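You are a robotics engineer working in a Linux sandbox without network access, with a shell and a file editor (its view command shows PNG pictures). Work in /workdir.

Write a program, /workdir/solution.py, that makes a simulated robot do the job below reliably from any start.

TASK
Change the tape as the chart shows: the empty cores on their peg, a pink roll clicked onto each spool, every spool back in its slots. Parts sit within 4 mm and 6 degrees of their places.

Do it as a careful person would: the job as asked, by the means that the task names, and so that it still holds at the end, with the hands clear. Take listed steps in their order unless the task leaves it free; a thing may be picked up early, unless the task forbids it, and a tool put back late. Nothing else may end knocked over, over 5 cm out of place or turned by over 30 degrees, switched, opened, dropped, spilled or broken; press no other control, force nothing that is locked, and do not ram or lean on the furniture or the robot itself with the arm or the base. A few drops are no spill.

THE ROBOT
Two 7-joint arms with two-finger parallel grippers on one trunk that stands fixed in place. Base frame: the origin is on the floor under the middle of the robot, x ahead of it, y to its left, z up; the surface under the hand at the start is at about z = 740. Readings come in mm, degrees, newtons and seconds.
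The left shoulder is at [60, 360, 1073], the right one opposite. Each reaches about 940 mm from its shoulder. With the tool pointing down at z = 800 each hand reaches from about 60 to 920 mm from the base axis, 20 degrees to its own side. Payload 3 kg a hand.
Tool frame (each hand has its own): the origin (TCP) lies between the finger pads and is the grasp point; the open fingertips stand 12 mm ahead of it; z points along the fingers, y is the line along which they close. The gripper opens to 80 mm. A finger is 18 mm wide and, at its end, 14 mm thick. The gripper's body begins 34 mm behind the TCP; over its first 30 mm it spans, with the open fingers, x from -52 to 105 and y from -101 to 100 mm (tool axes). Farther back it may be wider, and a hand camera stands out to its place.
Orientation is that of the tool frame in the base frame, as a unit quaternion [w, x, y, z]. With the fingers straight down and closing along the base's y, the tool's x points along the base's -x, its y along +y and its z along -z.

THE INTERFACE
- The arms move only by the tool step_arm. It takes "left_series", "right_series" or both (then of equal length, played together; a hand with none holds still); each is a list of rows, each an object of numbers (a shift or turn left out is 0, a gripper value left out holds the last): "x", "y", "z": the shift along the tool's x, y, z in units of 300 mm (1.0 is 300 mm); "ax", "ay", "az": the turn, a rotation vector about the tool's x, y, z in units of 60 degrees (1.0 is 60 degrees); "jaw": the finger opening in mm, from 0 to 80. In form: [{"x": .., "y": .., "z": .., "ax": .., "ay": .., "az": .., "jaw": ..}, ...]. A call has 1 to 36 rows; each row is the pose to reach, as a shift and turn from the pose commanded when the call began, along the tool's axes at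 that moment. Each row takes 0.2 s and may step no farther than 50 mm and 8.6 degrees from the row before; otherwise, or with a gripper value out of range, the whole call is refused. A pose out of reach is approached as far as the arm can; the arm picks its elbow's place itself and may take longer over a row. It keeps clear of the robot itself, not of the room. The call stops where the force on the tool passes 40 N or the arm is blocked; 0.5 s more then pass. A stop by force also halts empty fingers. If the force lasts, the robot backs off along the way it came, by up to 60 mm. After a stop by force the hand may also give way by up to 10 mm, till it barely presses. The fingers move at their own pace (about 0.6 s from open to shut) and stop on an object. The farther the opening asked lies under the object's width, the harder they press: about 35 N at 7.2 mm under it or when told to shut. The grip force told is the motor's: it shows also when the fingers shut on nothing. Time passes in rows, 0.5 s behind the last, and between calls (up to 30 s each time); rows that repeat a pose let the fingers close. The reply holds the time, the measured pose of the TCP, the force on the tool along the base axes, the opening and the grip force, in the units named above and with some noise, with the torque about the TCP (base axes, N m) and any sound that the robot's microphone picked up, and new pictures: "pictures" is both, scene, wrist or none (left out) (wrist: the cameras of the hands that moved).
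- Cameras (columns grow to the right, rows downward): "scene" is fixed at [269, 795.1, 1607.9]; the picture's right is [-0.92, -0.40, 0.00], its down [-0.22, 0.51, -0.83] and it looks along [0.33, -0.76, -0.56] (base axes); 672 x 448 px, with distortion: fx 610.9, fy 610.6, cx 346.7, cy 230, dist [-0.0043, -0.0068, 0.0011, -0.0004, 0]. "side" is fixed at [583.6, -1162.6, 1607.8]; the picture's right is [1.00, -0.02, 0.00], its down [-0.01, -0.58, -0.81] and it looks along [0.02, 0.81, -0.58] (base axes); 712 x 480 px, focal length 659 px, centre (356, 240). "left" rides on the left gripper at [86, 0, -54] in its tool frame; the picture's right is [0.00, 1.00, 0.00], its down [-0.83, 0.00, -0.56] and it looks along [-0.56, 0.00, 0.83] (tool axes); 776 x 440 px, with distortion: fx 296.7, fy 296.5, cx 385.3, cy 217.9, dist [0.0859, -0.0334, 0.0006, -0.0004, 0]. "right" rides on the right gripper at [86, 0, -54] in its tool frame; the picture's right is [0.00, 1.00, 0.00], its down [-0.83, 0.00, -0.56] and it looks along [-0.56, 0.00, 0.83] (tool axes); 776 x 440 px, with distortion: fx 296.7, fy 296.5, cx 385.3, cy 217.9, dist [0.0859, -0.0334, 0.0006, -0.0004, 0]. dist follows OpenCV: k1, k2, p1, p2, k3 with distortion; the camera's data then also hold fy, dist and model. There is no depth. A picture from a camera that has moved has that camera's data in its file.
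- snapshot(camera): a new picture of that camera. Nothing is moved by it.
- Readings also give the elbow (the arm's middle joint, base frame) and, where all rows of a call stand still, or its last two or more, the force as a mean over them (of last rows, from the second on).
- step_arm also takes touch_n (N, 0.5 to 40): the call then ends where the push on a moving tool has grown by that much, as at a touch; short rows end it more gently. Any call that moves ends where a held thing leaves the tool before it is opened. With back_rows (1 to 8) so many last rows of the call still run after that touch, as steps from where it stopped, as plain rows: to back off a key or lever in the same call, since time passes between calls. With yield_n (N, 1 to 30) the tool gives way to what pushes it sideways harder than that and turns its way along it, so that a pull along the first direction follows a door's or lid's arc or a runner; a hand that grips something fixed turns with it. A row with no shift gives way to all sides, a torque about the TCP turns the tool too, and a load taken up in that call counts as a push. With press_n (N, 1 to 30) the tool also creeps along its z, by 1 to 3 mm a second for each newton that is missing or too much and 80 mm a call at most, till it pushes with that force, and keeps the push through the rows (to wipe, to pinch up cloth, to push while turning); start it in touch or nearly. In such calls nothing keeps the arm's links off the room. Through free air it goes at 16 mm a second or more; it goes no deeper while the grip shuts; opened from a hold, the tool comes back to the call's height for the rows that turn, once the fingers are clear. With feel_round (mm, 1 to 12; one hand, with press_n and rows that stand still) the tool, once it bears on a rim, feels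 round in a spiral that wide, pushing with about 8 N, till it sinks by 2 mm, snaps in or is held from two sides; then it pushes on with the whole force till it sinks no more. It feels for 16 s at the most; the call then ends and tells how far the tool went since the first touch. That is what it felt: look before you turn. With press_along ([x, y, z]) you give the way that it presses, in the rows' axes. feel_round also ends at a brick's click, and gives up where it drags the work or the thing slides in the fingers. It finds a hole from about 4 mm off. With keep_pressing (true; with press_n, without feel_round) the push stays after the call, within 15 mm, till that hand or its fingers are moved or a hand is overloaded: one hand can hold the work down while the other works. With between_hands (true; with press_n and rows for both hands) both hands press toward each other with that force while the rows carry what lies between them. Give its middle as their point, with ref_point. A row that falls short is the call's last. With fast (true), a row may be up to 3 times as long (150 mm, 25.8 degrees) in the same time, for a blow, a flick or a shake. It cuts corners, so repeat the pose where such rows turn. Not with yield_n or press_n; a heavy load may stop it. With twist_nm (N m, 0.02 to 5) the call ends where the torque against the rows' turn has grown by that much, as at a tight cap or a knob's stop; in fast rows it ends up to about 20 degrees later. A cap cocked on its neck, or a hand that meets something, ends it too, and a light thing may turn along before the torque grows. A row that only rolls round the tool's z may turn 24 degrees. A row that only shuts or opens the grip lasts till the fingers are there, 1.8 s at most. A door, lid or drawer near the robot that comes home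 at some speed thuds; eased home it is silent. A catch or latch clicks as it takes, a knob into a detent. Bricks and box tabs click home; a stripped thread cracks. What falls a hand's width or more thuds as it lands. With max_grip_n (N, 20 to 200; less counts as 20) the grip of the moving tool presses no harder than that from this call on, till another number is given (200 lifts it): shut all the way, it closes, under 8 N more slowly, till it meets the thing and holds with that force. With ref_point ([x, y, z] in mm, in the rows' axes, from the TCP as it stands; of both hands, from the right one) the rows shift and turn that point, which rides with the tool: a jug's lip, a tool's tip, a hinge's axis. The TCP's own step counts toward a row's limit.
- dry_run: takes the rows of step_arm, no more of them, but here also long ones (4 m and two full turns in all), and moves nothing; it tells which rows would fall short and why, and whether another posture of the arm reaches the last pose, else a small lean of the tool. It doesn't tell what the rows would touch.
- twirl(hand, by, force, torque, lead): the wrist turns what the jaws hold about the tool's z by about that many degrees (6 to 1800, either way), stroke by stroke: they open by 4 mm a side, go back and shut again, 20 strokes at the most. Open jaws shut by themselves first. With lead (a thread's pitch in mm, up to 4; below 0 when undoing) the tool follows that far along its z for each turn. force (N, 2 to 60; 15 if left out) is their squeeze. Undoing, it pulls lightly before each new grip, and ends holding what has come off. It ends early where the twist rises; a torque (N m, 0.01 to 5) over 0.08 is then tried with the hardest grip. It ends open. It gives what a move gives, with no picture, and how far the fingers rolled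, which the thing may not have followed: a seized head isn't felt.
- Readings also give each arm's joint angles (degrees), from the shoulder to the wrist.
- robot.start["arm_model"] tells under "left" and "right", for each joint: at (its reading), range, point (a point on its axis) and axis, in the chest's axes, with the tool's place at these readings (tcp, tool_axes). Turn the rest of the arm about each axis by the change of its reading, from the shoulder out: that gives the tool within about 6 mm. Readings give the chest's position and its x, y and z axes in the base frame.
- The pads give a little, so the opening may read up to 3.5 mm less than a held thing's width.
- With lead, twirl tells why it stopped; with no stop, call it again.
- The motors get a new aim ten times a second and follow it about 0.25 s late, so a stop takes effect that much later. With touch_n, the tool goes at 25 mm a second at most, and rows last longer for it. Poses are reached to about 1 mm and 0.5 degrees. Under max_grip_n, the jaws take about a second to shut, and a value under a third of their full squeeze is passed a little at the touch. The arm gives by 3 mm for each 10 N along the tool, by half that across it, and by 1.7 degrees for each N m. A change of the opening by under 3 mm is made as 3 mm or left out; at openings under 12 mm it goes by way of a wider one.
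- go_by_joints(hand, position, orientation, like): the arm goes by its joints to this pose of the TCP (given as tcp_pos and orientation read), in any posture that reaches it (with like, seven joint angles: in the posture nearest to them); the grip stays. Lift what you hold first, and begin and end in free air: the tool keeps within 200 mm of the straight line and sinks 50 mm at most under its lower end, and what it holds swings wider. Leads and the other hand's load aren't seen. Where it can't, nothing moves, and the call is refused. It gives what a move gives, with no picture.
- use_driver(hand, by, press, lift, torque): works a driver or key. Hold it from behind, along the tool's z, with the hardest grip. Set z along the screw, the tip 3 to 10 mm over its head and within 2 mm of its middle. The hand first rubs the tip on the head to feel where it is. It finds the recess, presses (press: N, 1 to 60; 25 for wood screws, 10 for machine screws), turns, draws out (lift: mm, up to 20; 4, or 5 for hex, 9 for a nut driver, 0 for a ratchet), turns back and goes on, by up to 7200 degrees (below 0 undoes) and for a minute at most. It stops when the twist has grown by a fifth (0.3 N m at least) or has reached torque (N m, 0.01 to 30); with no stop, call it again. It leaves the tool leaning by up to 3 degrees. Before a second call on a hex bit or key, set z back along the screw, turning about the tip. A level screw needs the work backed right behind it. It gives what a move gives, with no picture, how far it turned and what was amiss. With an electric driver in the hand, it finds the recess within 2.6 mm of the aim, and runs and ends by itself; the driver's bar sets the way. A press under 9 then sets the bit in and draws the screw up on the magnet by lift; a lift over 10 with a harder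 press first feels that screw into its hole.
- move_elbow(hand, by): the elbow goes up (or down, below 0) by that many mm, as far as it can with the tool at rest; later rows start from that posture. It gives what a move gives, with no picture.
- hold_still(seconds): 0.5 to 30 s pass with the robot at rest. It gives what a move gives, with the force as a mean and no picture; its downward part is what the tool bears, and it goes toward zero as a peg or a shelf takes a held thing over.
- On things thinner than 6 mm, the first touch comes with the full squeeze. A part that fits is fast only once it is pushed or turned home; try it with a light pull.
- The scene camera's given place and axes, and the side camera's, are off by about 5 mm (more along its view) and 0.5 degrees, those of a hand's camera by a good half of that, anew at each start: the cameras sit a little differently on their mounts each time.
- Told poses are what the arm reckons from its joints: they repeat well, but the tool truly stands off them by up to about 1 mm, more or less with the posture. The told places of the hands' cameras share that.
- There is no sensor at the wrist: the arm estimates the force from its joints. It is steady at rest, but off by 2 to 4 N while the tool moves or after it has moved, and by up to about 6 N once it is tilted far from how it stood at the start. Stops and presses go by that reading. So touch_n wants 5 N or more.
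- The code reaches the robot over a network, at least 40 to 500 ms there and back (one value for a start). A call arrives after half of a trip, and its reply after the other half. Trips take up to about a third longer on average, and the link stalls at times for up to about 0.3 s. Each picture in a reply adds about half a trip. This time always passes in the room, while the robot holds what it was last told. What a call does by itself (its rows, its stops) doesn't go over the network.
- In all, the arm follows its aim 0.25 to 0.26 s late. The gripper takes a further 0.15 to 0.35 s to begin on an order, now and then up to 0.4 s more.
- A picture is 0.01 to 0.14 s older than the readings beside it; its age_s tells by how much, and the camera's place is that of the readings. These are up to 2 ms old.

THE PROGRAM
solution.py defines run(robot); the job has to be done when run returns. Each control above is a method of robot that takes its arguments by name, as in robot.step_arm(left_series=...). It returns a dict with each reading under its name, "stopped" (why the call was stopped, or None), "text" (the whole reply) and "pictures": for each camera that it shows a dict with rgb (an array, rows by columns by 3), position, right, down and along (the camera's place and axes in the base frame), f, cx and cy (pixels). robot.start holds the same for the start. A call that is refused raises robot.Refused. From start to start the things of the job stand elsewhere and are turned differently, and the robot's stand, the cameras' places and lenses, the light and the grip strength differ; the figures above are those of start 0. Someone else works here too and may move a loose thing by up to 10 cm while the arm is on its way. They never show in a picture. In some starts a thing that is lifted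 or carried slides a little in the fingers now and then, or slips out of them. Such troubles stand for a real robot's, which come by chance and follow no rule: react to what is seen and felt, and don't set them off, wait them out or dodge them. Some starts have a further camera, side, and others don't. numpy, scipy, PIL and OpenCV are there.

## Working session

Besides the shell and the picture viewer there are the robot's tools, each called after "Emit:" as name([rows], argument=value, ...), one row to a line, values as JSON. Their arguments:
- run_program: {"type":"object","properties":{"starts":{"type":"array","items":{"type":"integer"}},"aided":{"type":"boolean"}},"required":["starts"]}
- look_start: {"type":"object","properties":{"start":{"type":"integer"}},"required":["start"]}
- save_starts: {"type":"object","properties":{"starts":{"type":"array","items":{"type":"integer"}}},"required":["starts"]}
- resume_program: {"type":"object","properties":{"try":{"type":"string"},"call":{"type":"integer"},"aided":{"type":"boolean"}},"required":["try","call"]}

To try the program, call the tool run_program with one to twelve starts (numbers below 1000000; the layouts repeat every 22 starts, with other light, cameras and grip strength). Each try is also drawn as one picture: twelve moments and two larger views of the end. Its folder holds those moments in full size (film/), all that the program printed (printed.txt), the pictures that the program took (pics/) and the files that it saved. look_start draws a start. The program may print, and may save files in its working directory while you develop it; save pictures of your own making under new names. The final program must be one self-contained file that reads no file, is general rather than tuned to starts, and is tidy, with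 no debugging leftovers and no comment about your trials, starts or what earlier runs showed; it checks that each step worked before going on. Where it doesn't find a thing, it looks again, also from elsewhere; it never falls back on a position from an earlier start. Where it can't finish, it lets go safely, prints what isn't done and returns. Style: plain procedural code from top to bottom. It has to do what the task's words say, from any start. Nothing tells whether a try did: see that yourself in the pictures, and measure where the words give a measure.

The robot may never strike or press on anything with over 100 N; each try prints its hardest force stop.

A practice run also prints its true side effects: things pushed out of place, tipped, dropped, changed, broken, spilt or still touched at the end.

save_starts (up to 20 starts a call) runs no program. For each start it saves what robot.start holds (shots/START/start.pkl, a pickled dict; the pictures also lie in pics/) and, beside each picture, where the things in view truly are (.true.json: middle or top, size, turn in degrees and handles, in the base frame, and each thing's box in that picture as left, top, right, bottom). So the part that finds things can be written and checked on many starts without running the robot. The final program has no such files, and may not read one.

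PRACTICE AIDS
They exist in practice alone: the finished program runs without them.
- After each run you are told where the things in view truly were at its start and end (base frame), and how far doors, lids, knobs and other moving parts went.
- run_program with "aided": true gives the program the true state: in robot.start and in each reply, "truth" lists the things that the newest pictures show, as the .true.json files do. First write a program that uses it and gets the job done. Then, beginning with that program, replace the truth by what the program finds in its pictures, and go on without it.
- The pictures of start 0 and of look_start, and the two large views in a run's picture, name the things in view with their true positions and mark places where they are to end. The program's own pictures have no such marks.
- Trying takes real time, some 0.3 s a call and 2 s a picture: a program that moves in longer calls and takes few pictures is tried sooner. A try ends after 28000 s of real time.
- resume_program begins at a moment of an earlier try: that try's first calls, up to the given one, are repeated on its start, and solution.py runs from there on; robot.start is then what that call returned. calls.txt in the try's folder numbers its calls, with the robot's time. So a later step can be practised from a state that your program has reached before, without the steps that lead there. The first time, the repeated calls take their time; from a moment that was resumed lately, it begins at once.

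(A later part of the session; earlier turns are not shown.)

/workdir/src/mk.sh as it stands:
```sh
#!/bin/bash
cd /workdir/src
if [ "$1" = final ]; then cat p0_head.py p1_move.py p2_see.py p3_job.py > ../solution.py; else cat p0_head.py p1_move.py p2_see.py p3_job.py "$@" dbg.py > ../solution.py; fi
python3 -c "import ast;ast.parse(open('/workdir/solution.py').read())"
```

```bash
cd /workdir; cat src/p3_job.py; cat src/dbg.py
```

```text
# ---------------------------------------------------------------- getting ready

MEETING = (-58, -20, 175)
LEFT_REST = (-58, 250, 175)
CORE_GRIP_HEIGHT = 38.0
ROLL_GRIP_HEIGHT = 40.0
WALL_RADIUS = 45.0
HUB_OPENING = 22.0
# The core's way onto the peg: the tilt, and the spool's centre beside and above the peg's top.
TIPPING = ((25, 31, 31), (30, 27, 31.5), (40, 19, 32.5), (50, 12, 31.5), (60, 4, 30.5), (70, 0, 27), (80, 0, 25.5), (90, 0, 24.5))


def calibrate(hand):
    """Learn how the hand's camera sits on its mount from where it sees the finger pads."""
    for _ in range(3):
        view = look(hand)
        outline = pads_outline(reading(hand, 'gripper_width'))
        centre, axes, support = fit_shape(view, lambda eye: outline, *pose(hand), vec(10, 9, 10), vec(0.15, 0.15, 0.15))
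        if support > 0.7:
            state['mount'][hand] = (view['position'] - centre) @ axes, axes.T @ view['axes']
            return
        shift_by(hand, vec(-30, 0, 15))
    raise Trouble('the %s camera does not see its finger pads' % hand)


def get_ready(robot):
    state.update(robot=robot, reply=robot.start, aim={}, mount={}, origin=vec(700, 0, TABLE + AXLE_HEIGHT), bench=np.eye(3))
    for hand in HANDS:
        position, axes = state['aim'][hand] = pose(hand)
        camera = told_view(robot.start['pictures'][hand])
        state['mount'][hand] = (camera['position'] - position) @ axes, axes.T @ camera['axes']
    for hand in HANDS:
        calibrate(hand)
    move('left', site(-100, 280, 205), turn(Z, -45) @ DOWN)
    move('left', site(*LEFT_REST), LEFT_LEVEL, jaw=HUB_OPENING)


def find_dispenser():
    for x, y, z in ((-60, -40, 175), (-110, -40, 230), (-110, -250, 230), (0, -100, 175)):
        move('right', vec(700 + x, y, TABLE + AXLE_HEIGHT + z), DOWN, jaw=80)
        body = yellow_body_in(look('right'))
        if body is None:
            continue
        move('right', body + vec(0, 0, z - 20))
        view = look('right')
        body = yellow_body_in(view)
        found = None if body is None else dispenser_in(view, body)
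        if found is not None:
            state['origin'], state['bench'] = found
            return
    raise Trouble('the dispenser with its three cores was not found')


# ---------------------------------------------------------------- step 1: lift core and spool out

def lift_out(bay):
    """Take a spool with its core from its bay. Gives the place of its axle in the slots."""
    bench = state['bench']
    seat = site(0, bay * BAY_PITCH, 0)
    move('right', seat + 120 * Z, bench @ DOWN, jaw=50)
    view = look('right')
    seat, _, support = fit_shape(view, seated_shape, seat, bench @ UPRIGHT, vec(3, 2, 5), vec(0, 0, 0))
    if support < 0.6 or colour_share(view, 'brown', wheel_top(seat, bench @ UPRIGHT, CORE_RADIUS)) < 0.6:
        raise Trouble('no core is seen in the bay')
    place = seat + bench @ vec(0, 1.3, CORE_GRIP_HEIGHT)
    move('right', place + 30 * Z)
    if move('right', place, step=10, touch_n=10):
        raise Trouble('the fingers met something beside the core')
    if not 23 < grip('right', 0) < 29:
        raise Trouble('the fingers did not close on the spool')
    shift_by('right', 70 * Z, step=12)
    return seat


def pass_to_left():
    """The left hand takes the spool by its hub, with its fingers between the ribs. Gives how it holds it."""
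    bench = state['bench']
    centre, axes = site(*MEETING), bench @ UPRIGHT
    move('right', centre + bench @ vec(0, 1.3, CORE_GRIP_HEIGHT), bench @ DOWN)
    tool = bench @ LEFT_LEVEL
    for _ in range(4):
        for distance, span in ((85, 14), (48, 5)):
            move('left', centre + distance * axes[:, 2], tool, jaw=HUB_OPENING)
            view = look('left')
            centre, axes, support = fit_shape(view, flange_shape, centre, axes, vec(span, span, 6), vec(3, 3, 0))
            if support < 0.45:
                raise Trouble('the spool is not seen in the right hand')
            gap = (rib_bearing(view, centre, axes) + 60) % 60 - 30
            tool = frame(-axes[:, 2], -axes @ turn(Z, gap) @ X)
        move('left', centre + 34 * axes[:, 2], tool)
        move('left', centre + (FLANGE_FACE + 0.5) * axes[:, 2], step=5)
        held = spool_in_left()
        if held[0][2] < FLANGE_FACE + 3.5:
            break
        shift_by('left', 30 * axes[:, 2], step=10)
    else:
        raise Trouble('the left fingers do not get to the hub')
    if not 13 < grip('left', 0) < 17:
        raise Trouble('the left fingers did not close on the hub')
    grip('right', 50)
    shift_by('right', 65 * Z, step=20)
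    move('right', site(-110, -290, 175), bench @ DOWN)


def spool_in_left(view=None):
    view = view or look('left')
    position, tool = pose('left')
    centre, axes, support = fit_shape(view, flange_shape, position + 17 * tool[:, 2], tool @ turn(X, 180),
                                      vec(5, 2, 8), vec(6, 2, 0))
    if support < 0.4:
        raise Trouble('the spool is not seen in the left hand')
    return in_hand('left', centre, axes)


# ---------------------------------------------------------------- step 2: the core goes on the peg

def tilt_over(peg, held, tilt, beside, above, along=0.0, **options):
    tool = state['bench'] @ turn(X, tilt) @ LEFT_LEVEL
    carry('left', held, peg + state['bench'] @ vec(along, beside, above), tool, -tool[:, 2], **options)


def drum_is_bare(view, held):
    position, tool = pose('left')
    centre, axes = position + tool @ held[0], frame(tool @ held[1], tool[:, 1])
    eye = (view['position'] - centre) @ axes
    drum = np.concatenate([arc(eye, 37, height, 30)[:, 0] for height in (-6, -3, 0)])
    return colour_share(view, 'brown', centre + drum @ axes.T) < 0.4


def cores_on_peg(view, peg):
    eye = view['position'] - peg
    base = 14 - AXLE_HEIGHT - PEG_OFFSET[2]
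    return sum(colour_share(view, 'brown', peg + arc(eye, PEG_RADIUS, base + 24 * level + 9, 40)[:, 0]) > 0.5
               for level in range(3))


def core_to_peg(count):
    peg = site(*PEG_OFFSET)
    held = spool_in_left()
    tilt_over(peg, held, 0, 45, 110)
    for beside, above in ((45, 62), (60, 55), (45, 50)):
        tilt_over(peg, held, 20, beside, above)
        view = look('left')
        top, _, support = fit_shape(view, peg_shape, peg, state['bench'], vec(8, 8, 3), vec(0, 0, 0))
        if support > 0.5:
            break
    else:
        raise Trouble('the peg was not found')
    held = spool_in_left(view)
    for tilt, beside, above in TIPPING:
        tilt_over(top, held, tilt, beside, above, step=8, turn_step=4)
    for radius, above in ((1.5, 24), (2.5, 28), (3.0, 33)):
        if drum_is_bare(look('left'), held):
            break
        for angle in np.radians((0, 90, 180, 270, 360)):
            tilt_over(top, held, 90, radius * np.sin(angle), above, along=radius * np.cos(angle))
        tilt_over(top, held, 90, 0, above)
    tilt_over(top, held, 90, 0, 60, step=10)
    tilt_over(top, held, 55, 30, 70)
    view = look('left')
    if not drum_is_bare(view, held) or cores_on_peg(view, top) < count:
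        raise Trouble('the core is not on the peg')
    tilt_over(top, held, 25, 0, 130)
    carry('left', held, site(*MEETING), state['bench'] @ LEFT_LEVEL, state['bench'] @ Y)


# ---------------------------------------------------------------- step 3: a roll is clicked onto the spool

def table_height():
    return state['origin'][2] - AXLE_HEIGHT


def wall_grips(rolls):
    """The ways to take these rolls by the wall with the hand clear of the rest, the best first."""
    ways = []
    for roll in rolls:
        for yaw in range(20, 131, 10):
            tool = state['bench'] @ turn(Z, yaw) @ DOWN
            outer_finger = roll + 68 * tool[:, 1]
            room = min([np.linalg.norm(outer_finger - other) - 64 for other in rolls if other is not roll] + [12])
            corners = [roll + tool @ vec(x, WALL_RADIUS + y, 0) for x in (-40, 40) for y in (-100, 100)]
            beside = min(-112 - ((corner - state['origin']) @ state['bench'])[1] for corner in corners)
            ways.append((abs(yaw - 90) + 20 * (12 - room) + 10 * max(0, 15 - beside), roll, tool))
    return [way[1:] for way in sorted(ways, key=lambda way: way[0])]


def find_rolls():
    for place in ((-140, -290, 175), (-20, -290, 150), (-200, -180, 175), (-140, -400, 175)):
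        move('right', site(*place), state['bench'] @ DOWN, jaw=36)
        rolls = rolls_in(look('right'), table_height())
        if rolls:
            return rolls
    raise Trouble('no pink roll is found on the table')


def pick_roll():
    for _ in range(5):
        roll, tool = wall_grips(find_rolls())[0]
        for height in (120, 45):
            move('right', roll + WALL_RADIUS * tool[:, 1] + height * Z, tool)
            seen = [r for r in rolls_in(look('right'), table_height()) if np.linalg.norm(r - roll) < 15]
            if not seen:
                break
            roll = seen[0] * vec(1, 1, 0) + (table_height() + HALF_WIDTH) * Z
        else:
            place = roll + WALL_RADIUS * tool[:, 1]
            move('right', place + 30 * Z)
            if not move('right', place + 14 * Z, step=5, touch_n=8) and 12 < grip('right', 0) < 17:
                shift_by('right', 120 * Z, step=20)
                return
            grip('right', 36)
        move('right', state['aim']['right'][0] * vec(1, 1, 0) + (table_height() + 140) * Z)
    raise Trouble('no roll could be picked up')


def roll_in_right():
    view = look('right')
    position, tool = pose('right')
    centre, axes, support = fit_shape(view, roll_shape, position + tool @ vec(0, -WALL_RADIUS, 14), tool,
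                                      vec(12, 5, 8), vec(6, 8, 0))
    if support < 0.45:
        raise Trouble('the roll is not seen in the right hand')
    return in_hand('right', centre, axes)


def slide_roll_on():
    bench = state['bench']
    tool, axle = bench @ RIGHT_LEVEL, bench @ Y
    spool = site(*MEETING)
    move('right', spool + bench @ vec(0, -190, 45), bench @ turn(X, 45) @ turn(Z, 45) @ DOWN)
    move('right', spool + bench @ vec(0, -90, 45), tool)
    for _ in range(4):
        carry('left', spool_in_left(), spool, bench @ LEFT_LEVEL, axle)
        held = roll_in_right()
        bias = np.zeros(3)
        for distance in (55, 33):
            carry('right', held, spool - distance * axle + bias, tool, axle, step=15)
            view = look('left')
            hub = pose('left')[0] + pose('left')[1] @ spool_in_left(view)[0]
            told = pose('right')[0] + pose('right')[1] @ held[0]
            centre, _, support = fit_shape(view, roll_behind_spool_shape, told - bias, bench @ UPRIGHT, vec(6, 6, 6), vec(0.5, 0.5, 0))
            if support > 0.5:
                bias = told - centre + hub - spool
        carry('right', held, spool - 28 * axle + bias, tool, axle)
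        carry('right', held, spool - 8 * axle + bias, tool, axle, step=3)
        view = look('left')
        hub = pose('left')[0] + pose('left')[1] @ spool_in_left(view)[0]
        centre, _, support = fit_shape(view, roll_behind_spool_shape, hub - 13 * axle, bench @ UPRIGHT, vec(4, 4, 10), vec(2, 2, 0))
        if (hub - centre) @ axle < 15:
            break
        shift_by('right', -35 * axle, step=10)
    else:
        raise Trouble('the roll does not go onto the spool')
    grip('right', 24)
    shift_by('right', -32 * axle, step=10)


def press_home():
    bench = state['bench']
    axle, spool = bench @ Y, site(*MEETING)
    move('right', spool - 65 * axle, bench @ RIGHT_LEVEL, jaw=79)
    centre, _, support = fit_shape(look('right'), roll_shape, spool - 9 * axle, bench @ UPRIGHT, vec(6, 6, 8), vec(3, 3, 0))
    if support < 0.5:
        raise Trouble('the roll is not seen on the spool')
    line = centre + ((spool - centre) @ axle) * axle
    move('right', line - 38 * axle, step=10)
    move('right', line - 8 * axle, step=3)
    clicked = 'snap' in state['reply']['text']
    for depth in np.arange(-5, 25, 3):
        if clicked or -np.dot(reading('right', 'wrist_force'), axle) > 35:
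            break
        move('right', line + depth * axle, step=2)
        clicked = 'snap' in state['reply']['text']
    move('right', line - 70 * axle, step=8)
    if not clicked:
        raise Trouble('the roll did not click')


# ---------------------------------------------------------------- step 4: the axle goes down into both slots

def pass_to_right():
    bench = state['bench']
    centre = site(*MEETING)
    move('right', centre + bench @ vec(0, -90, 110), bench @ turn(X, 45) @ DOWN, jaw=50)
    move('right', centre + 110 * Z, bench @ DOWN)
    centre, axes, support = fit_shape(look('right'), roll_shape, centre, bench @ UPRIGHT, vec(6, 6, 8), vec(3, 2, 0))
    if support < 0.5:
        raise Trouble('the roll is not seen in the left hand')
    move('right', centre + bench @ vec(0, 1.3, ROLL_GRIP_HEIGHT), step=12)
    if not 23 < grip('right', 0) < 29:
        raise Trouble('the right fingers did not close on the roll')
    grip('left', HUB_OPENING)
    shift_by('left', 35 * bench @ Y, step=10)
    move('left', site(*LEFT_REST), bench @ LEFT_LEVEL)


def loaded_spool_in_right():
    view = look('right')
    position, tool = pose('right')
    centre, axes, support = fit_shape(view, roll_shape, position + tool @ vec(0, -1.3, ROLL_GRIP_HEIGHT),
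                                      frame(tool[:, 1], -tool[:, 2]), vec(12, 10, 3), vec(2, 2, 0))
    if support < 0.5:
        raise Trouble('the roll is not seen in the right hand')
    return in_hand('right', centre + 0.7 * (axes[:, 2] + Z), axes)


def put_back(seat):
    bench = state['bench']
    tool = bench @ DOWN
    move('right', seat + (ROLL_GRIP_HEIGHT + 85) * Z, tool)
    for along, across in ((0, 0), (1.5, 0), (-1.5, 0), (0, 2), (0, -2), (3, 0), (-3, 0)):
        held = loaded_spool_in_right()
        aim = seat + bench @ vec(along, across, 0)
        carry('right', held, aim + 65 * Z, tool)
        carry('right', held, aim + 24 * Z, tool, step=8, touch_n=8) or carry('right', held, aim - 6 * Z, tool, step=3, touch_n=6)
        if (pose('right')[0] + tool @ held[0] - seat)[2] < 3:
            break
        carry('right', held, aim + 65 * Z, tool, step=10)
    else:
        raise Trouble('the axle does not go into its slots')
    grip('right', 48)
    shift_by('right', 85 * Z, step=15)
    centre, _, support = fit_shape(look('right'), lambda eye: seated_shape(eye, ROLL_RADIUS), seat, bench @ UPRIGHT,
                                   vec(10, 10, 5), vec(3, 3, 0))
    if support < 0.5 or np.abs((centre - seat) @ bench).max() > 4:
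        raise Trouble('the spool does not lie in its slots')


def run(robot):
    try:
        get_ready(robot)
        find_dispenser()
        for count, bay in enumerate((-1, 0, 1), 1):
            seat = lift_out(bay)
            pass_to_left()
            core_to_peg(count)
            pick_roll()
            slide_roll_on()
            press_home()
            pass_to_right()
            put_back(seat)
        move('right', site(-140, -290, 230))
    except Trouble as trouble:
        print('Not done:', trouble)
        raise


# ======== development wrapper
import pickle, sys, time, traceback
np.set_printoptions(precision=1, suppress=True, linewidth=200)
_D = {'n': 0, 'calls': 0, 'seen': {}}
def _who():
    f = sys._getframe(2); names = []
    while f and f.f_code.co_name not in ('run', '_run'):
        if not f.f_code.co_name.startswith(('_', '<')): names.append(f.f_code.co_name)
        f = f.f_back
    return '/'.join(names[::-1][-3:])
_play = play
def play(hand, rows, **o):
    r = _play(hand, rows, **o); _D['calls'] += 1
    ex = [l[:170] for l in r['text'].split('\n') if l and not l.startswith(('t:', 'left_', 'right_', 'chest', 'left joints', 'right joints'))]
    if 'pictures' in o:
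        _D['n'] += 1
        pickle.dump(dict(pic=r['pictures'][hand], S={k: v for k, v in r.items() if k != 'pictures'}, mount=state['mount'][hand], who=_who()), open('v%03d_%s.pkl' % (_D['n'], hand[0]), 'wb'))
        T = [t for t in r.get('truth', []) if any(k in t['name'] for k in ('spool', 'core', 'roll', 'dispenser'))]
        L = ['%s %s t%d' % (t['name'].split()[-1], [int(v) for v in t['centre']], t['tilt']) for t in T]
        _D['T'] = T
        print('#%d %.0f look v%03d_%s' % (_D['calls'], r['t'], _D['n'], hand[0]), _who(), ' | '.join(l for l in L if l not in _D['seen']), ex or ''); _D['seen'].update(dict.fromkeys(L))
    else:
        print('#%d %.0f' % (_D['calls'], r['t']), hand[0], _who(), pose(hand)[0], 'F', reading(hand, 'wrist_force'), 'w', reading(hand, 'gripper_width'), 'q', [round(v) for v in reading(hand, 'joint angles')], ex or '')
    return r
_fit = fit_shape
def fit_shape(view, shape, c, a, span, lean):
    r = _fit(view, shape, c, a, span, lean)
    T = [(np.linalg.norm(vec(*t['centre']) - r[0]), t) for t in _D.get('T', []) if ('roll' in t['name']) == ('roll' in shape.__name__ or 'lambda' in shape.__name__) and 'core' not in t['name']]
    e = r[0] - vec(*min(T, key=lambda t: t[0])[1]['centre']) if T else vec(99, 99, 99)
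    print('      fit', shape.__name__, r[0], 'moved', r[0] - c, 'lean', np.degrees(r[1][:, 2] @ a)[:2], 'sup %.2f' % r[2], ('err %s' % e) if np.abs(e).max() < 30 else '')
    return r
def _trace(name):
    f = globals()[name]
    def _g(*a, **k):
        r = f(*a, **k); print('     ', name, '->', r); return r
    globals()[name] = _g
for _n in TRACE if 'TRACE' in globals() else ('rib_bearing', 'drum_is_bare', 'cores_on_peg', 'yellow_body_in'): _trace(_n)
_run = run
def run(robot):
    try:
        _run(robot)
    except Trouble:
        traceback.print_exc(file=sys.stdout)
        for h in HANDS: look(h)
        for c in ('scene', 'side'):
            try:
                r = robot.snapshot(camera=c); print(c, [(t['name'], t['centre'], t['tilt']) for t in r.get('truth', []) if any(k in t['name'] for k in ('spool', 'core', 'roll'))])
            except Exception as e: print(e)
    print('END')
```

```bash
cd /workdir; ls runs; sed -n 1,140p runs/012_start1/printed.txt | cut -c1-220
```

```text
003_start0
004_start0
005_start0
006_start0
007_start0
008_start0
009_start0
010_start0
010_start3
011_start0
012_start1
#1 1 look v001_l get_ready/calibrate/look spool [708, 78, 825] t90 | core [708, 78, 824] t90 | spool [708, 0, 825] t90 | core [708, 0, 824] t90 | spool [708, -78, 825] t90 | core [708, -78, 824] t90 | roll [584, -236, 75
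      fit <lambda> [ 569.7  189.4 1094.5] moved [ 3.   1.9 -0.6] lean [0. 0.] sup 0.97 
#2 2 look v002_r get_ready/calibrate/look  
      fit <lambda> [ 513.9 -343.6 1091.8] moved [-1.  -1.5 -0.7] lean [0.  0.1] sup 0.92 
#3 5 l get_ready/move [ 599.9  279.3 1029.6] F [1.1, 0.6, -0.1] w 79.9 q [9, 2, 0, 122, 0, 56, -36] 
#4 8 l get_ready/move [ 642.1  250.3 1000.2] F [-0.2, -1.2, -1.2] w 22.4 q [-11, 29, 0, 111, 82, 97, -141] 
#5 12 r find_dispenser/move [ 639.9  -40.9 1000.9] F [-1.8, 0.4, -1.2] w 79.9 q [18, 24, 13, 97, -6, 60, 32] 
#6 13 look v003_r find_dispenser/look  
      yellow_body_in -> [652.   -2.7 825. ]
#7 14 r find_dispenser/move [651.4  -3.  979.6] F [0.2, 1.1, 1.1] w 79.9 q [21, 30, 13, 90, -7, 61, 35] 
#8 15 look v004_r find_dispenser/look  
      yellow_body_in -> [656.7   2.2 825. ]
      fit three_cores_shape [707.5  -0.  825.1] moved [ 6.8 -2.3  0.1] lean [3.9 0. ] sup 0.78 err [-0.5 -0.   0.1]
      fit three_cores_shape [707.5  -0.  825.1] moved [10.8 -2.3  0.1] lean [-4.1  0. ] sup 0.78 err [-0.5 -0.   0.1]
      fit three_cores_shape [700.7  -0.2 823.6] moved [-0.  -2.5 -1.4] lean [1.1 0. ] sup 0.38 err [-7.3 -0.2 -1.4]
#9 18 r lift_out/move [707.4 -76.  945. ] F [-0.7, -0.9, 1.5] w 50.0 q [15, 36, 10, 87, -7, 58, 28] 
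#10 20 look v005_r lift_out/look  
      fit seated_shape [707.6 -78.  829.3] moved [0.3 0.  4.2] lean [-0.  0.] sup 0.82 err [-0.4 -0.   4.3]
#11 21 r lift_out/move [707.6 -76.2 897.3] F [1.5, 1.0, 0.3] w 50.0 q [16, 39, 10, 88, -8, 54, 28] 
#12 23 r lift_out/move [707.6 -76.4 867. ] F [-0.7, 0.4, 2.8] w 50.0 q [16, 42, 10, 88, -8, 51, 28] 
#13 24 r lift_out/grip [707.6 -76.4 867.4] F [-1.3, 1.7, 2.0] w 25.5 q [16, 42, 10, 88, -8, 51, 28] 
#14 26 r lift_out/shift_by/move [707.8 -76.5 936.9] F [-0.3, 0.3, -1.0] w 25.5 q [16, 36, 10, 87, -7, 58, 28] 
#15 27 r pass_to_left/move [ 649.   -19.2 1037.3] F [-0.5, 1.5, -0.4] w 25.5 q [20, 25, 12, 89, -6, 66, 34] 
#16 29 l pass_to_left/move [ 649.8   65.1 1000.1] F [-1.1, 1.3, -2.0] w 22.4 q [1, 30, 10, 110, 94, 80, -140] 
#17 30 look v006_l pass_to_left/look spool [650, -20, 996] t91 | core [650, -20, 995] t91 
      fit flange_shape [649.8 -19.  995.7] moved [ 0.4  0.9 -4.5] lean [0.  0.4] sup 0.89 err [-0.2  1.  -0.3]
      rib_bearing -> 30.5
#18 31 l pass_to_left/move [650.2  29.  996.6] F [-1.5, 0.0, -3.6] w 22.4 q [5, 32, 10, 108, 96, 78, -140] 
#19 32 look v007_l pass_to_left/look  
      fit flange_shape [649.8 -19.6 995.8] moved [-0.1 -0.6  0.1] lean [ 0.2 -0.2] sup 0.78 err [-0.2  0.4 -0.2]
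      rib_bearing -> 30.5
#20 33 l pass_to_left/move [649.8  13.8 996.3] F [-1.4, -0.3, -2.0] w 22.4 q [6, 32, 10, 107, 97, 76, -140] 
#21 35 l pass_to_left/move [649.6  -4.3 995.5] F [-0.9, 0.1, -1.7] w 22.4 q [7, 33, 11, 106, 98, 75, -140] 
#22 36 look v008_l pass_to_left/spool_in_left/look  
      fit flange_shape [649.8 -19.4 995.3] moved [ 0.3  2.1 -0.4] lean [-0.5  0.1] sup 0.75 err [-0.2  0.6 -0.7]
#23 37 l pass_to_left/grip [649.6  -4.4 995.6] F [-0.4, 0.1, -1.5] w 15.0 q [7, 33, 11, 106, 98, 75, -140] 
#24 38 r pass_to_left/grip [ 648.7  -19.2 1037.9] F [-0.9, 0.2, 0.5] w 49.6 q [20, 25, 12, 89, -6, 66, 34] 
#25 40 r pass_to_left/shift_by/move [ 649.1  -19.2 1102.4] F [1.9, 0.5, 0.6] w 49.6 q [20, 24, 13, 82, -5, 75, 33] 
#26 42 r pass_to_left/move [ 596.7 -289.6  999.5] F [1.6, 0.8, 0.3] w 49.6 q [4, 4, 4, 125, 0, 51, 8] 
#27 43 look v009_l core_to_peg/spool_in_left/look spool [649, -20, 995] t91 | core [649, -20, 995] t91 
      fit flange_shape [649.5 -19.2 995.2] moved [ 0.   2.1 -0.4] lean [-0.5  0. ] sup 0.76 err [0.5 0.8 0.2]
#28 45 l tilt_over/carry/move [675.2 255.4 952.9] F [-1.0, -0.4, -3.0] w 15.0 q [-11, 39, 1, 102, 82, 96, -141] 
#29 46 l tilt_over/carry/move [675.8 255.1 909.2] F [1.6, 1.5, -0.6] w 15.0 q [-3, 36, -4, 104, 74, 81, -140] 
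#30 47 look v010_l core_to_peg/look spool [676, 240, 904] t110 | core [676, 240, 904] t110 
      fit peg_shape [676.  196.1 843.3] moved [0.  0.5 1.2] lean [0. 0.] sup 0.72 
      fit flange_shape [675.8 240.8 904.5] moved [0.  2.1 0.4] lean [-0.3  0.2] sup 0.63 err [-0.2  0.8  0.5]
#31 49 l tilt_over/carry/move [676.  241.2 881. ] F [0.4, 0.6, 0.0] w 15.0 q [0, 37, -4, 104, 73, 76, -140] 
#32 50 l tilt_over/carry/move [675.8 235.2 883.2] F [0.3, 0.4, -1.9] w 15.0 q [2, 35, -5, 105, 70, 71, -138] 
#33 51 l tilt_over/carry/move [676.5 226.6 885. ] F [-1.1, 1.8, -0.6] w 15.0 q [7, 32, -7, 107, 65, 63, -132] 
#34 52 l tilt_over/carry/move [676.1 217.7 886.2] F [-1.2, 1.1, 1.4] w 15.0 q [12, 30, -9, 108, 58, 56, -125] 
#35 53 l tilt_over/carry/move [676.1 207.3 887.1] F [0.6, -0.4, -1.1] w 15.0 q [18, 29, -11, 109, 49, 50, -117] 
#36 55 l tilt_over/carry/move [676.  200.8 883.9] F [0.6, 1.7, 0.4] w 15.0 q [24, 29, -14, 109, 39, 46, -107] 
#37 56 l tilt_over/carry/move [675.7 198.6 883.6] F [-1.1, 0.3, -0.5] w 15.0 q [32, 30, -21, 108, 29, 45, -97] 
#38 57 l tilt_over/carry/move [675.9 194.7 883.7] F [1.6, 1.6, -0.6] w 15.0 q [39, 32, -26, 107, 19, 45, -87] 
#39 58 look v011_l core_to_peg/look spool [676, 195, 868] t179 | core [673, 196, 766] t180 
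      drum_is_bare -> True
#40 59 l tilt_over/carry/move [676.6 196.4 917.7] F [1.1, -0.4, 0.0] w 15.0 q [39, 28, -26, 106, 17, 50, -86] 
#41 61 l tilt_over/carry/move [676.6 233.6 925.7] F [-0.7, 0.9, -0.8] w 15.0 q [18, 26, -16, 108, 52, 58, -120] 
#42 62 look v012_l core_to_peg/look spool [676, 225, 913] t145 
      drum_is_bare -> True
      cores_on_peg -> 1
#43 63 l tilt_over/carry/move [676.5 209.6 980. ] F [-1.3, -0.2, -1.9] w 15.0 q [6, 27, -9, 106, 73, 78, -131] 
#44 65 l core_to_peg/carry/move [ 649.5   -4.6 1000.5] F [-1.6, 1.5, 0.5] w 15.0 q [13, 32, 4, 106, 101, 78, -139] 
#45 66 r pick_roll/find_rolls/move [ 567.  -290.1 1000.1] F [0.5, 0.9, -0.6] w 35.4 q [4, -1, 4, 131, 0, 50, 8] 
#46 67 look v013_r pick_roll/find_rolls/look spool [649, -20, 1000] t91 
      fit roll_shape [ 759.  -351.5  750.1] moved [ 1.   0.5 -1.9] lean [-0.2  0.1] sup 0.71 err [-0.  -0.5 -1.9]
      fit roll_shape [ 583.3 -235.1  751.6] moved [-0.7  0.9 -0.4] lean [-0.2 -0.3] sup 0.90 err [-0.7  0.9 -0.4]
      fit roll_shape [ 790.9 -206.7  750.2] moved [ 2.9  1.3 -1.8] lean [-0.2 -0.3] sup 0.63 err [-0.1  0.3 -1.8]
#47 71 r pick_roll/move [ 714.4 -351.3  871.1] F [-1.1, 0.8, 0.1] w 35.4 q [-8, 33, 10, 103, -8, 45, -85] 
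#48 72 look v014_r pick_roll/look  
      fit roll_shape [ 759.1 -351.3  752.1] moved [1.1 0.7 0.1] lean [-0.   0.1] sup 0.97 err [ 0.1 -0.3  0.1]
      fit roll_shape [ 584.  -235.   751.8] moved [-0.   1.  -0.2] lean [ 0.1 -0. ] sup 0.74 err [-0.   1.  -0.2]
      fit roll_shape [ 791.1 -207.   751.6] moved [ 1.1  3.  -0.4] lean [0.2 0. ] sup 0.72 err [ 0.1 -0.  -0.4]
#49 74 r pick_roll/move [ 714.6 -350.7  797.1] F [0.5, 2.0, 2.8] w 35.4 q [-7, 41, 8, 102, -9, 38, -84] 
#50 74 look v015_r pick_roll/look  
      fit roll_shape [ 759.2 -350.8  752.1] moved [-0.8 -0.8  0.1] lean [0.  0.1] sup 0.92 err [0.2 0.2 0.1]
      fit roll_shape [ 582.4 -232.9  750.9] moved [-1.6  3.1 -1.1] lean [0.4 0.1] sup 0.56 err [-1.6  3.1 -1.1]
#51 76 r pick_roll/move [ 714.7 -351.   782.4] F [-1.6, 1.9, 1.2] w 35.4 q [-7, 43, 8, 101, -9, 36, -83] 
#52 77 r pick_roll/move [ 714.2 -351.3  766.5] F [0.7, 1.5, 2.5] w 35.4 q [-7, 45, 8, 101, -10, 35, -83] 
#53 78 r pick_roll/grip [ 714.3 -351.2  766.4] F [-0.3, 1.3, 2.5] w 13.9 q [-7, 45, 8, 101, -10, 35, -83] 
#54 80 r pick_roll/shift_by/move [ 713.7 -350.5  885.3] F [-0.5, 1.9, -0.9] w 13.9 q [-9, 31, 10, 103, -8, 46, -84] 
#55 83 r slide_roll_on/move [ 648.7 -210.6 1044.8] F [0.1, -2.3, -1.5] w 13.9 q [-19, 13, 24, 113, 47, 61, -66] 
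#56 85 r slide_roll_on/move [ 649.4 -109.6 1044.8] F [0.0, -1.6, -0.1] w 13.9 q [-22, 27, 31, 112, 85, 76, -46] 
#57 86 look v016_l slide_roll_on/spool_in_left/look roll [649, -96, 1000] t90 
      fit flange_shape [ 649.4  -19.6 1000.3] moved [ 0.1  2.  -0.2] lean [-0.4  0.1] sup 0.74 err [0.4 0.4 0.3]
#58 87 l slide_roll_on/carry/move [ 649.5   -4.6 1000.5] F [-2.6, -0.4, -2.3] w 15.0 q [13, 32, 4, 106, 101, 78, -139] 
#59 88 look v017_r slide_roll_on/roll_in_right/look  
      fit roll_shape [ 650.1  -95.6 1000.8] moved [ 0.4 -0.1  0.7] lean [0.4 0. ] sup 0.83 err [1.1 0.4 0.8]
#60 89 r slide_roll_on/carry/move [ 648.8  -88.5 1044.6] F [1.0, -1.4, -1.9] w 13.9 q [-21, 27, 32, 112, 86, 74, -46] 
#61 90 look v018_l slide_roll_on/look spool [649, -20, 1000] t90 | roll [648, -75, 999] t90 
      fit flange_shape [ 649.6  -19.5 1000.1] moved [ 0.   2.1 -0.3] lean [-0.3  0. ] sup 0.73 err [0.6 0.5 0.1]
      fit roll_behind_spool_shape [ 648.7  -75.  1000.5] moved [-0.4 -0.4  0.1] lean [-0.7 -1. ] sup 0.96 err [ 0.7 -0.   1.5]
#62 91 r slide_roll_on/carry/move [ 648.7  -65.8 1044.2] F [0.4, -0.7, 0.1] w 13.9 q [-19, 28, 33, 111, 88, 72, -47] 
#63 92 look v019_l slide_roll_on/look roll [649, -52, 999] t90 
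      fit flange_shape [ 649.5  -19.9 1000.2] moved [ 0.   2.  -0.1] lean [-0.2  0.1] sup 0.81 err [0.5 0.1 0.2]
      fit roll_behind_spool_shape [648.8 -52.2 999.8] moved [-0.1  0.2 -0.2] lean [-0.7 -0.6] sup 0.92 err [-0.2 -0.2  0.8]
#64 93 r slide_roll_on/carry/move [ 649.4  -60.8 1044.4] F [-0.9, -1.7, 0.2] w 13.9 q [-18, 29, 33, 111, 88, 71, -47] 
#65 95 r slide_roll_on/carry/move [ 650.1  -42.4 1044.8] F [-0.2, -4.1, -0.5] w 13.9 q [-17, 29, 33, 110, 89, 69, -47] 
#66 96 look v020_l slide_roll_on/look spool [650, -19, 1000] t90 | roll [650, -29, 999] t90 
      fit flange_shape [649.8 -18.3 999.8] moved [ 0.   2.  -0.1] lean [-0.1  0. ] sup 0.84 err [-0.2  0.7 -0.2]
      fit roll_behind_spool_shape [ 650.2  -29.3 1000.3] moved [0.4 2.  0.5] lean [-0.3 -0.6] sup 0.86 err [ 0.2 -0.3  1.3]
#67 97 r slide_roll_on/grip [ 649.7  -42.8 1045.4] F [0.3, -3.3, 1.0] w 23.8 q [-17, 29, 33, 110, 89, 69, -47] 
#68 99 r slide_roll_on/shift_by/move [ 649.8  -73.2 1044.8] F [-0.1, 0.1, 0.3] w 24.1 q [-19, 28, 32, 111, 87, 72, -47] 
#69 100 r press_home/move [ 648.3  -84.5 1000.5] F [-1.1, -0.9, -1.4] w 79.2 q [-19, 33, 31, 111, 85, 73, -50] 
#70 101 look v021_r press_home/look roll [649, -30, 999] t92 
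      fit roll_shape [ 649.5  -28.7 1000.4] moved [0.  0.2 0.3] lean [-0.3  2.1] sup 0.92 err [0.5 1.3 1.4]
#71 103 r press_home/move [ 649.7  -57.6 1000.3] F [0.8, -1.5, -0.9] w 79.2 q [-17, 34, 32, 110, 87, 70, -50] 
#72 105 r press_home/move [ 652.   -36.5 1000.3] F [1.5, -16.1, 1.1] w 79.2 q [-15, 35, 32, 108, 88, 68, -50] 
#73 106 r press_home/move [ 652.4  -35.  1000. ] F [2.1, -19.3, 1.1] w 79.2 q [-15, 35, 32, 108, 88, 68, -50] 
#74 107 r press_home/move [652.8 -33.4 999.9] F [2.6, -21.2, 0.2] w 79.2 q [-15, 35, 32, 108, 88, 68, -50] 
#75 108 r press_home/move [653.  -31.6 999.7] F [2.2, -22.7, 1.2] w 79.6 q [-15, 35, 32, 108, 88, 68, -50] ['heard: snap']
#76 110 r press_home/move [ 648.6  -89.7 1000.7] F [0.4, 1.9, 0.6] w 79.2 q [-20, 33, 30, 111, 85, 74, -50] 
#77 112 r pass_to_right/move [ 649.6 -110.2 1110.7] F [0.2, 0.3, 1.0] w 50.3 q [-10, 11, 24, 107, 47, 60, -9] 
#78 114 r pass_to_right/move [ 649.   -20.2 1110.1] F [-1.4, -2.0, -0.4] w 50.3 q [14, 24, 20, 81, -8, 76, 35] 
#79 115 look v022_r pass_to_right/look spool [649, -20, 1000] t89 | roll [649, -20, 1000] t89 
      fit roll_shape [ 648.7  -19.7 1000.3] moved [-0.8  0.2  0.2] lean [-0.4 -0.2] sup 0.92 err [-0.3  0.3  0.3]
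#80 117 r pass_to_right/move [ 648.7  -18.3 1040.4] F [0.6, 0.1, 0.5] w 50.3 q [14, 26, 19, 89, -9, 67, 35] 
#81 119 r pass_to_right/grip [ 648.7  -18.3 1040.6] F [0.7, -0.5, 0.6] w 25.8 q [14, 26, 19, 89, -9, 67, 35] 
#82 120 l pass_to_right/grip [ 649.9   -4.8 1000.1] F [-2.5, 1.8, -1.1] w 21.8 q [12, 32, 5, 106, 101, 78, -140] 
#83 121 l pass_to_right/shift_by/move [649.5  29.9 999.9] F [-1.9, -0.4, -1.0] w 21.8 q [10, 31, 3, 108, 99, 81, -140] 
#84 123 l pass_to_right/move [ 649.3  249.9 1000.1] F [-3.8, -1.3, -0.8] w 21.8 q [-4, 30, -7, 109, 85, 100, -140] 
#85 125 r put_back/move [707.1 -77.6 954.1] F [0.5, 1.9, 0.3] w 25.8 q [11, 35, 16, 86, -10, 60, 29] 
#86 125 look v023_r put_back/loaded_spool_in_right/look spool [708, -79, 913] t89 | roll [708, -79, 913] t89 
      fit roll_shape [707.5 -78.8 913.3] moved [ 0.5 -0.1 -0.4] lean [-0.6 -0.8] sup 0.85 err [-0.5  0.2  0.3]
#87 126 r put_back/carry/move [707.  -77.  933.6] F [1.2, 1.4, 0.6] w 25.8 q [11, 37, 16, 87, -11, 58, 30] 
#88 129 r put_back/carry/move [706.7 -76.8 892.3] F [0.1, 0.7, 1.5] w 25.8 q [12, 40, 15, 88, -12, 53, 30] 
#89 131 r put_back/carry/move [707.3 -77.6 865.6] F [1.7, -0.2, 3.1] w 25.8 q [11, 43, 16, 88, -14, 51, 32] ["stopped in row 10 (right hand): the force on the tool changed by as much as was asked; the commanded pose now 
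#90 133 r put_back/grip [707.2 -77.6 865.5] F [1.8, -1.1, 0.4] w 47.9 q [11, 43, 16, 88, -14, 51, 32] 
#91 134 r put_back/shift_by/move [707.  -77.5 951.1] F [0.7, 1.4, -3.2] w 47.9 q [10, 36, 17, 87, -11, 60, 30] 
#92 135 look v024_r put_back/look spool [709, -77, 825] t90 | roll [709, -77, 825] t90 
      fit <lambda> [708.  -76.7 826.6] moved [ 0.4  1.3 -2.8] lean [ 0. -0.] sup 1.00 err [-1.   0.3  1.6]
#93 137 r lift_out/move [706.5   0.4 944.6] F [1.1, 0.7, -0.1] w 50.7 q [17, 43, 17, 75, -12, 64, 35] 
#94 138 look v025_r lift_out/look spool [709, 78, 825] t90 | core [709, 78, 824] t90 | spool [709, 0, 825] t90 | core [709, 0, 824] t90 
      fit seated_shape [707.5  -0.1 829.2] moved [ 0. -0.  4.] lean [-0.  0.] sup 0.82 err [-1.5 -0.1  4.2]
#95 139 r lift_out/move [707.3   1.9 897.2] F [1.1, 1.0, 0.7] w 50.7 q [18, 47, 16, 76, -13, 59, 36] 
#96 140 r lift_out/move [707.5   1.1 867.5] F [0.9, 0.2, 1.8] w 50.7 q [18, 49, 15, 76, -14, 56, 36] 
#97 142 r lift_out/grip [707.5   1.1 867.6] F [1.0, 0.6, 1.7] w 25.5 q [18, 49, 15, 76, -14, 56, 36] 
#98 144 r lift_out/shift_by/move [707.    1.3 936.8] F [0.1, 0.7, -1.4] w 25.5 q [18, 44, 16, 75, -12, 63, 35] 
#99 146 r pass_to_left/move [ 649.1  -18.1 1038.3] F [1.8, -0.1, -0.4] w 24.5 q [16, 26, 18, 89, -9, 67, 35] 
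#100 147 l pass_to_left/move [ 650.    65.3 1001. ] F [-0.8, 1.7, 0.5] w 21.8 q [7, 30, 3, 110, 96, 83, -140] 
```

```bash
cd /workdir/src; sed -i 's/bench @ UPRIGHT, vec(3, 2, 5), vec(0, 0, 0))/bench @ UPRIGHT, vec(3, 0.1, 5), vec(0, 0, 0))/' p3_job.py; grep -n "seated_shape" p3_job.py; ./mk.sh
```

```text
63:    seat, _, support = fit_shape(view, seated_shape, seat, bench @ UPRIGHT, vec(3, 0.1, 5), vec(0, 0, 0))
324:    centre, _, support = fit_shape(look('right'), lambda eye: seated_shape(eye, ROLL_RADIUS), seat, bench @ UPRIGHT,
```

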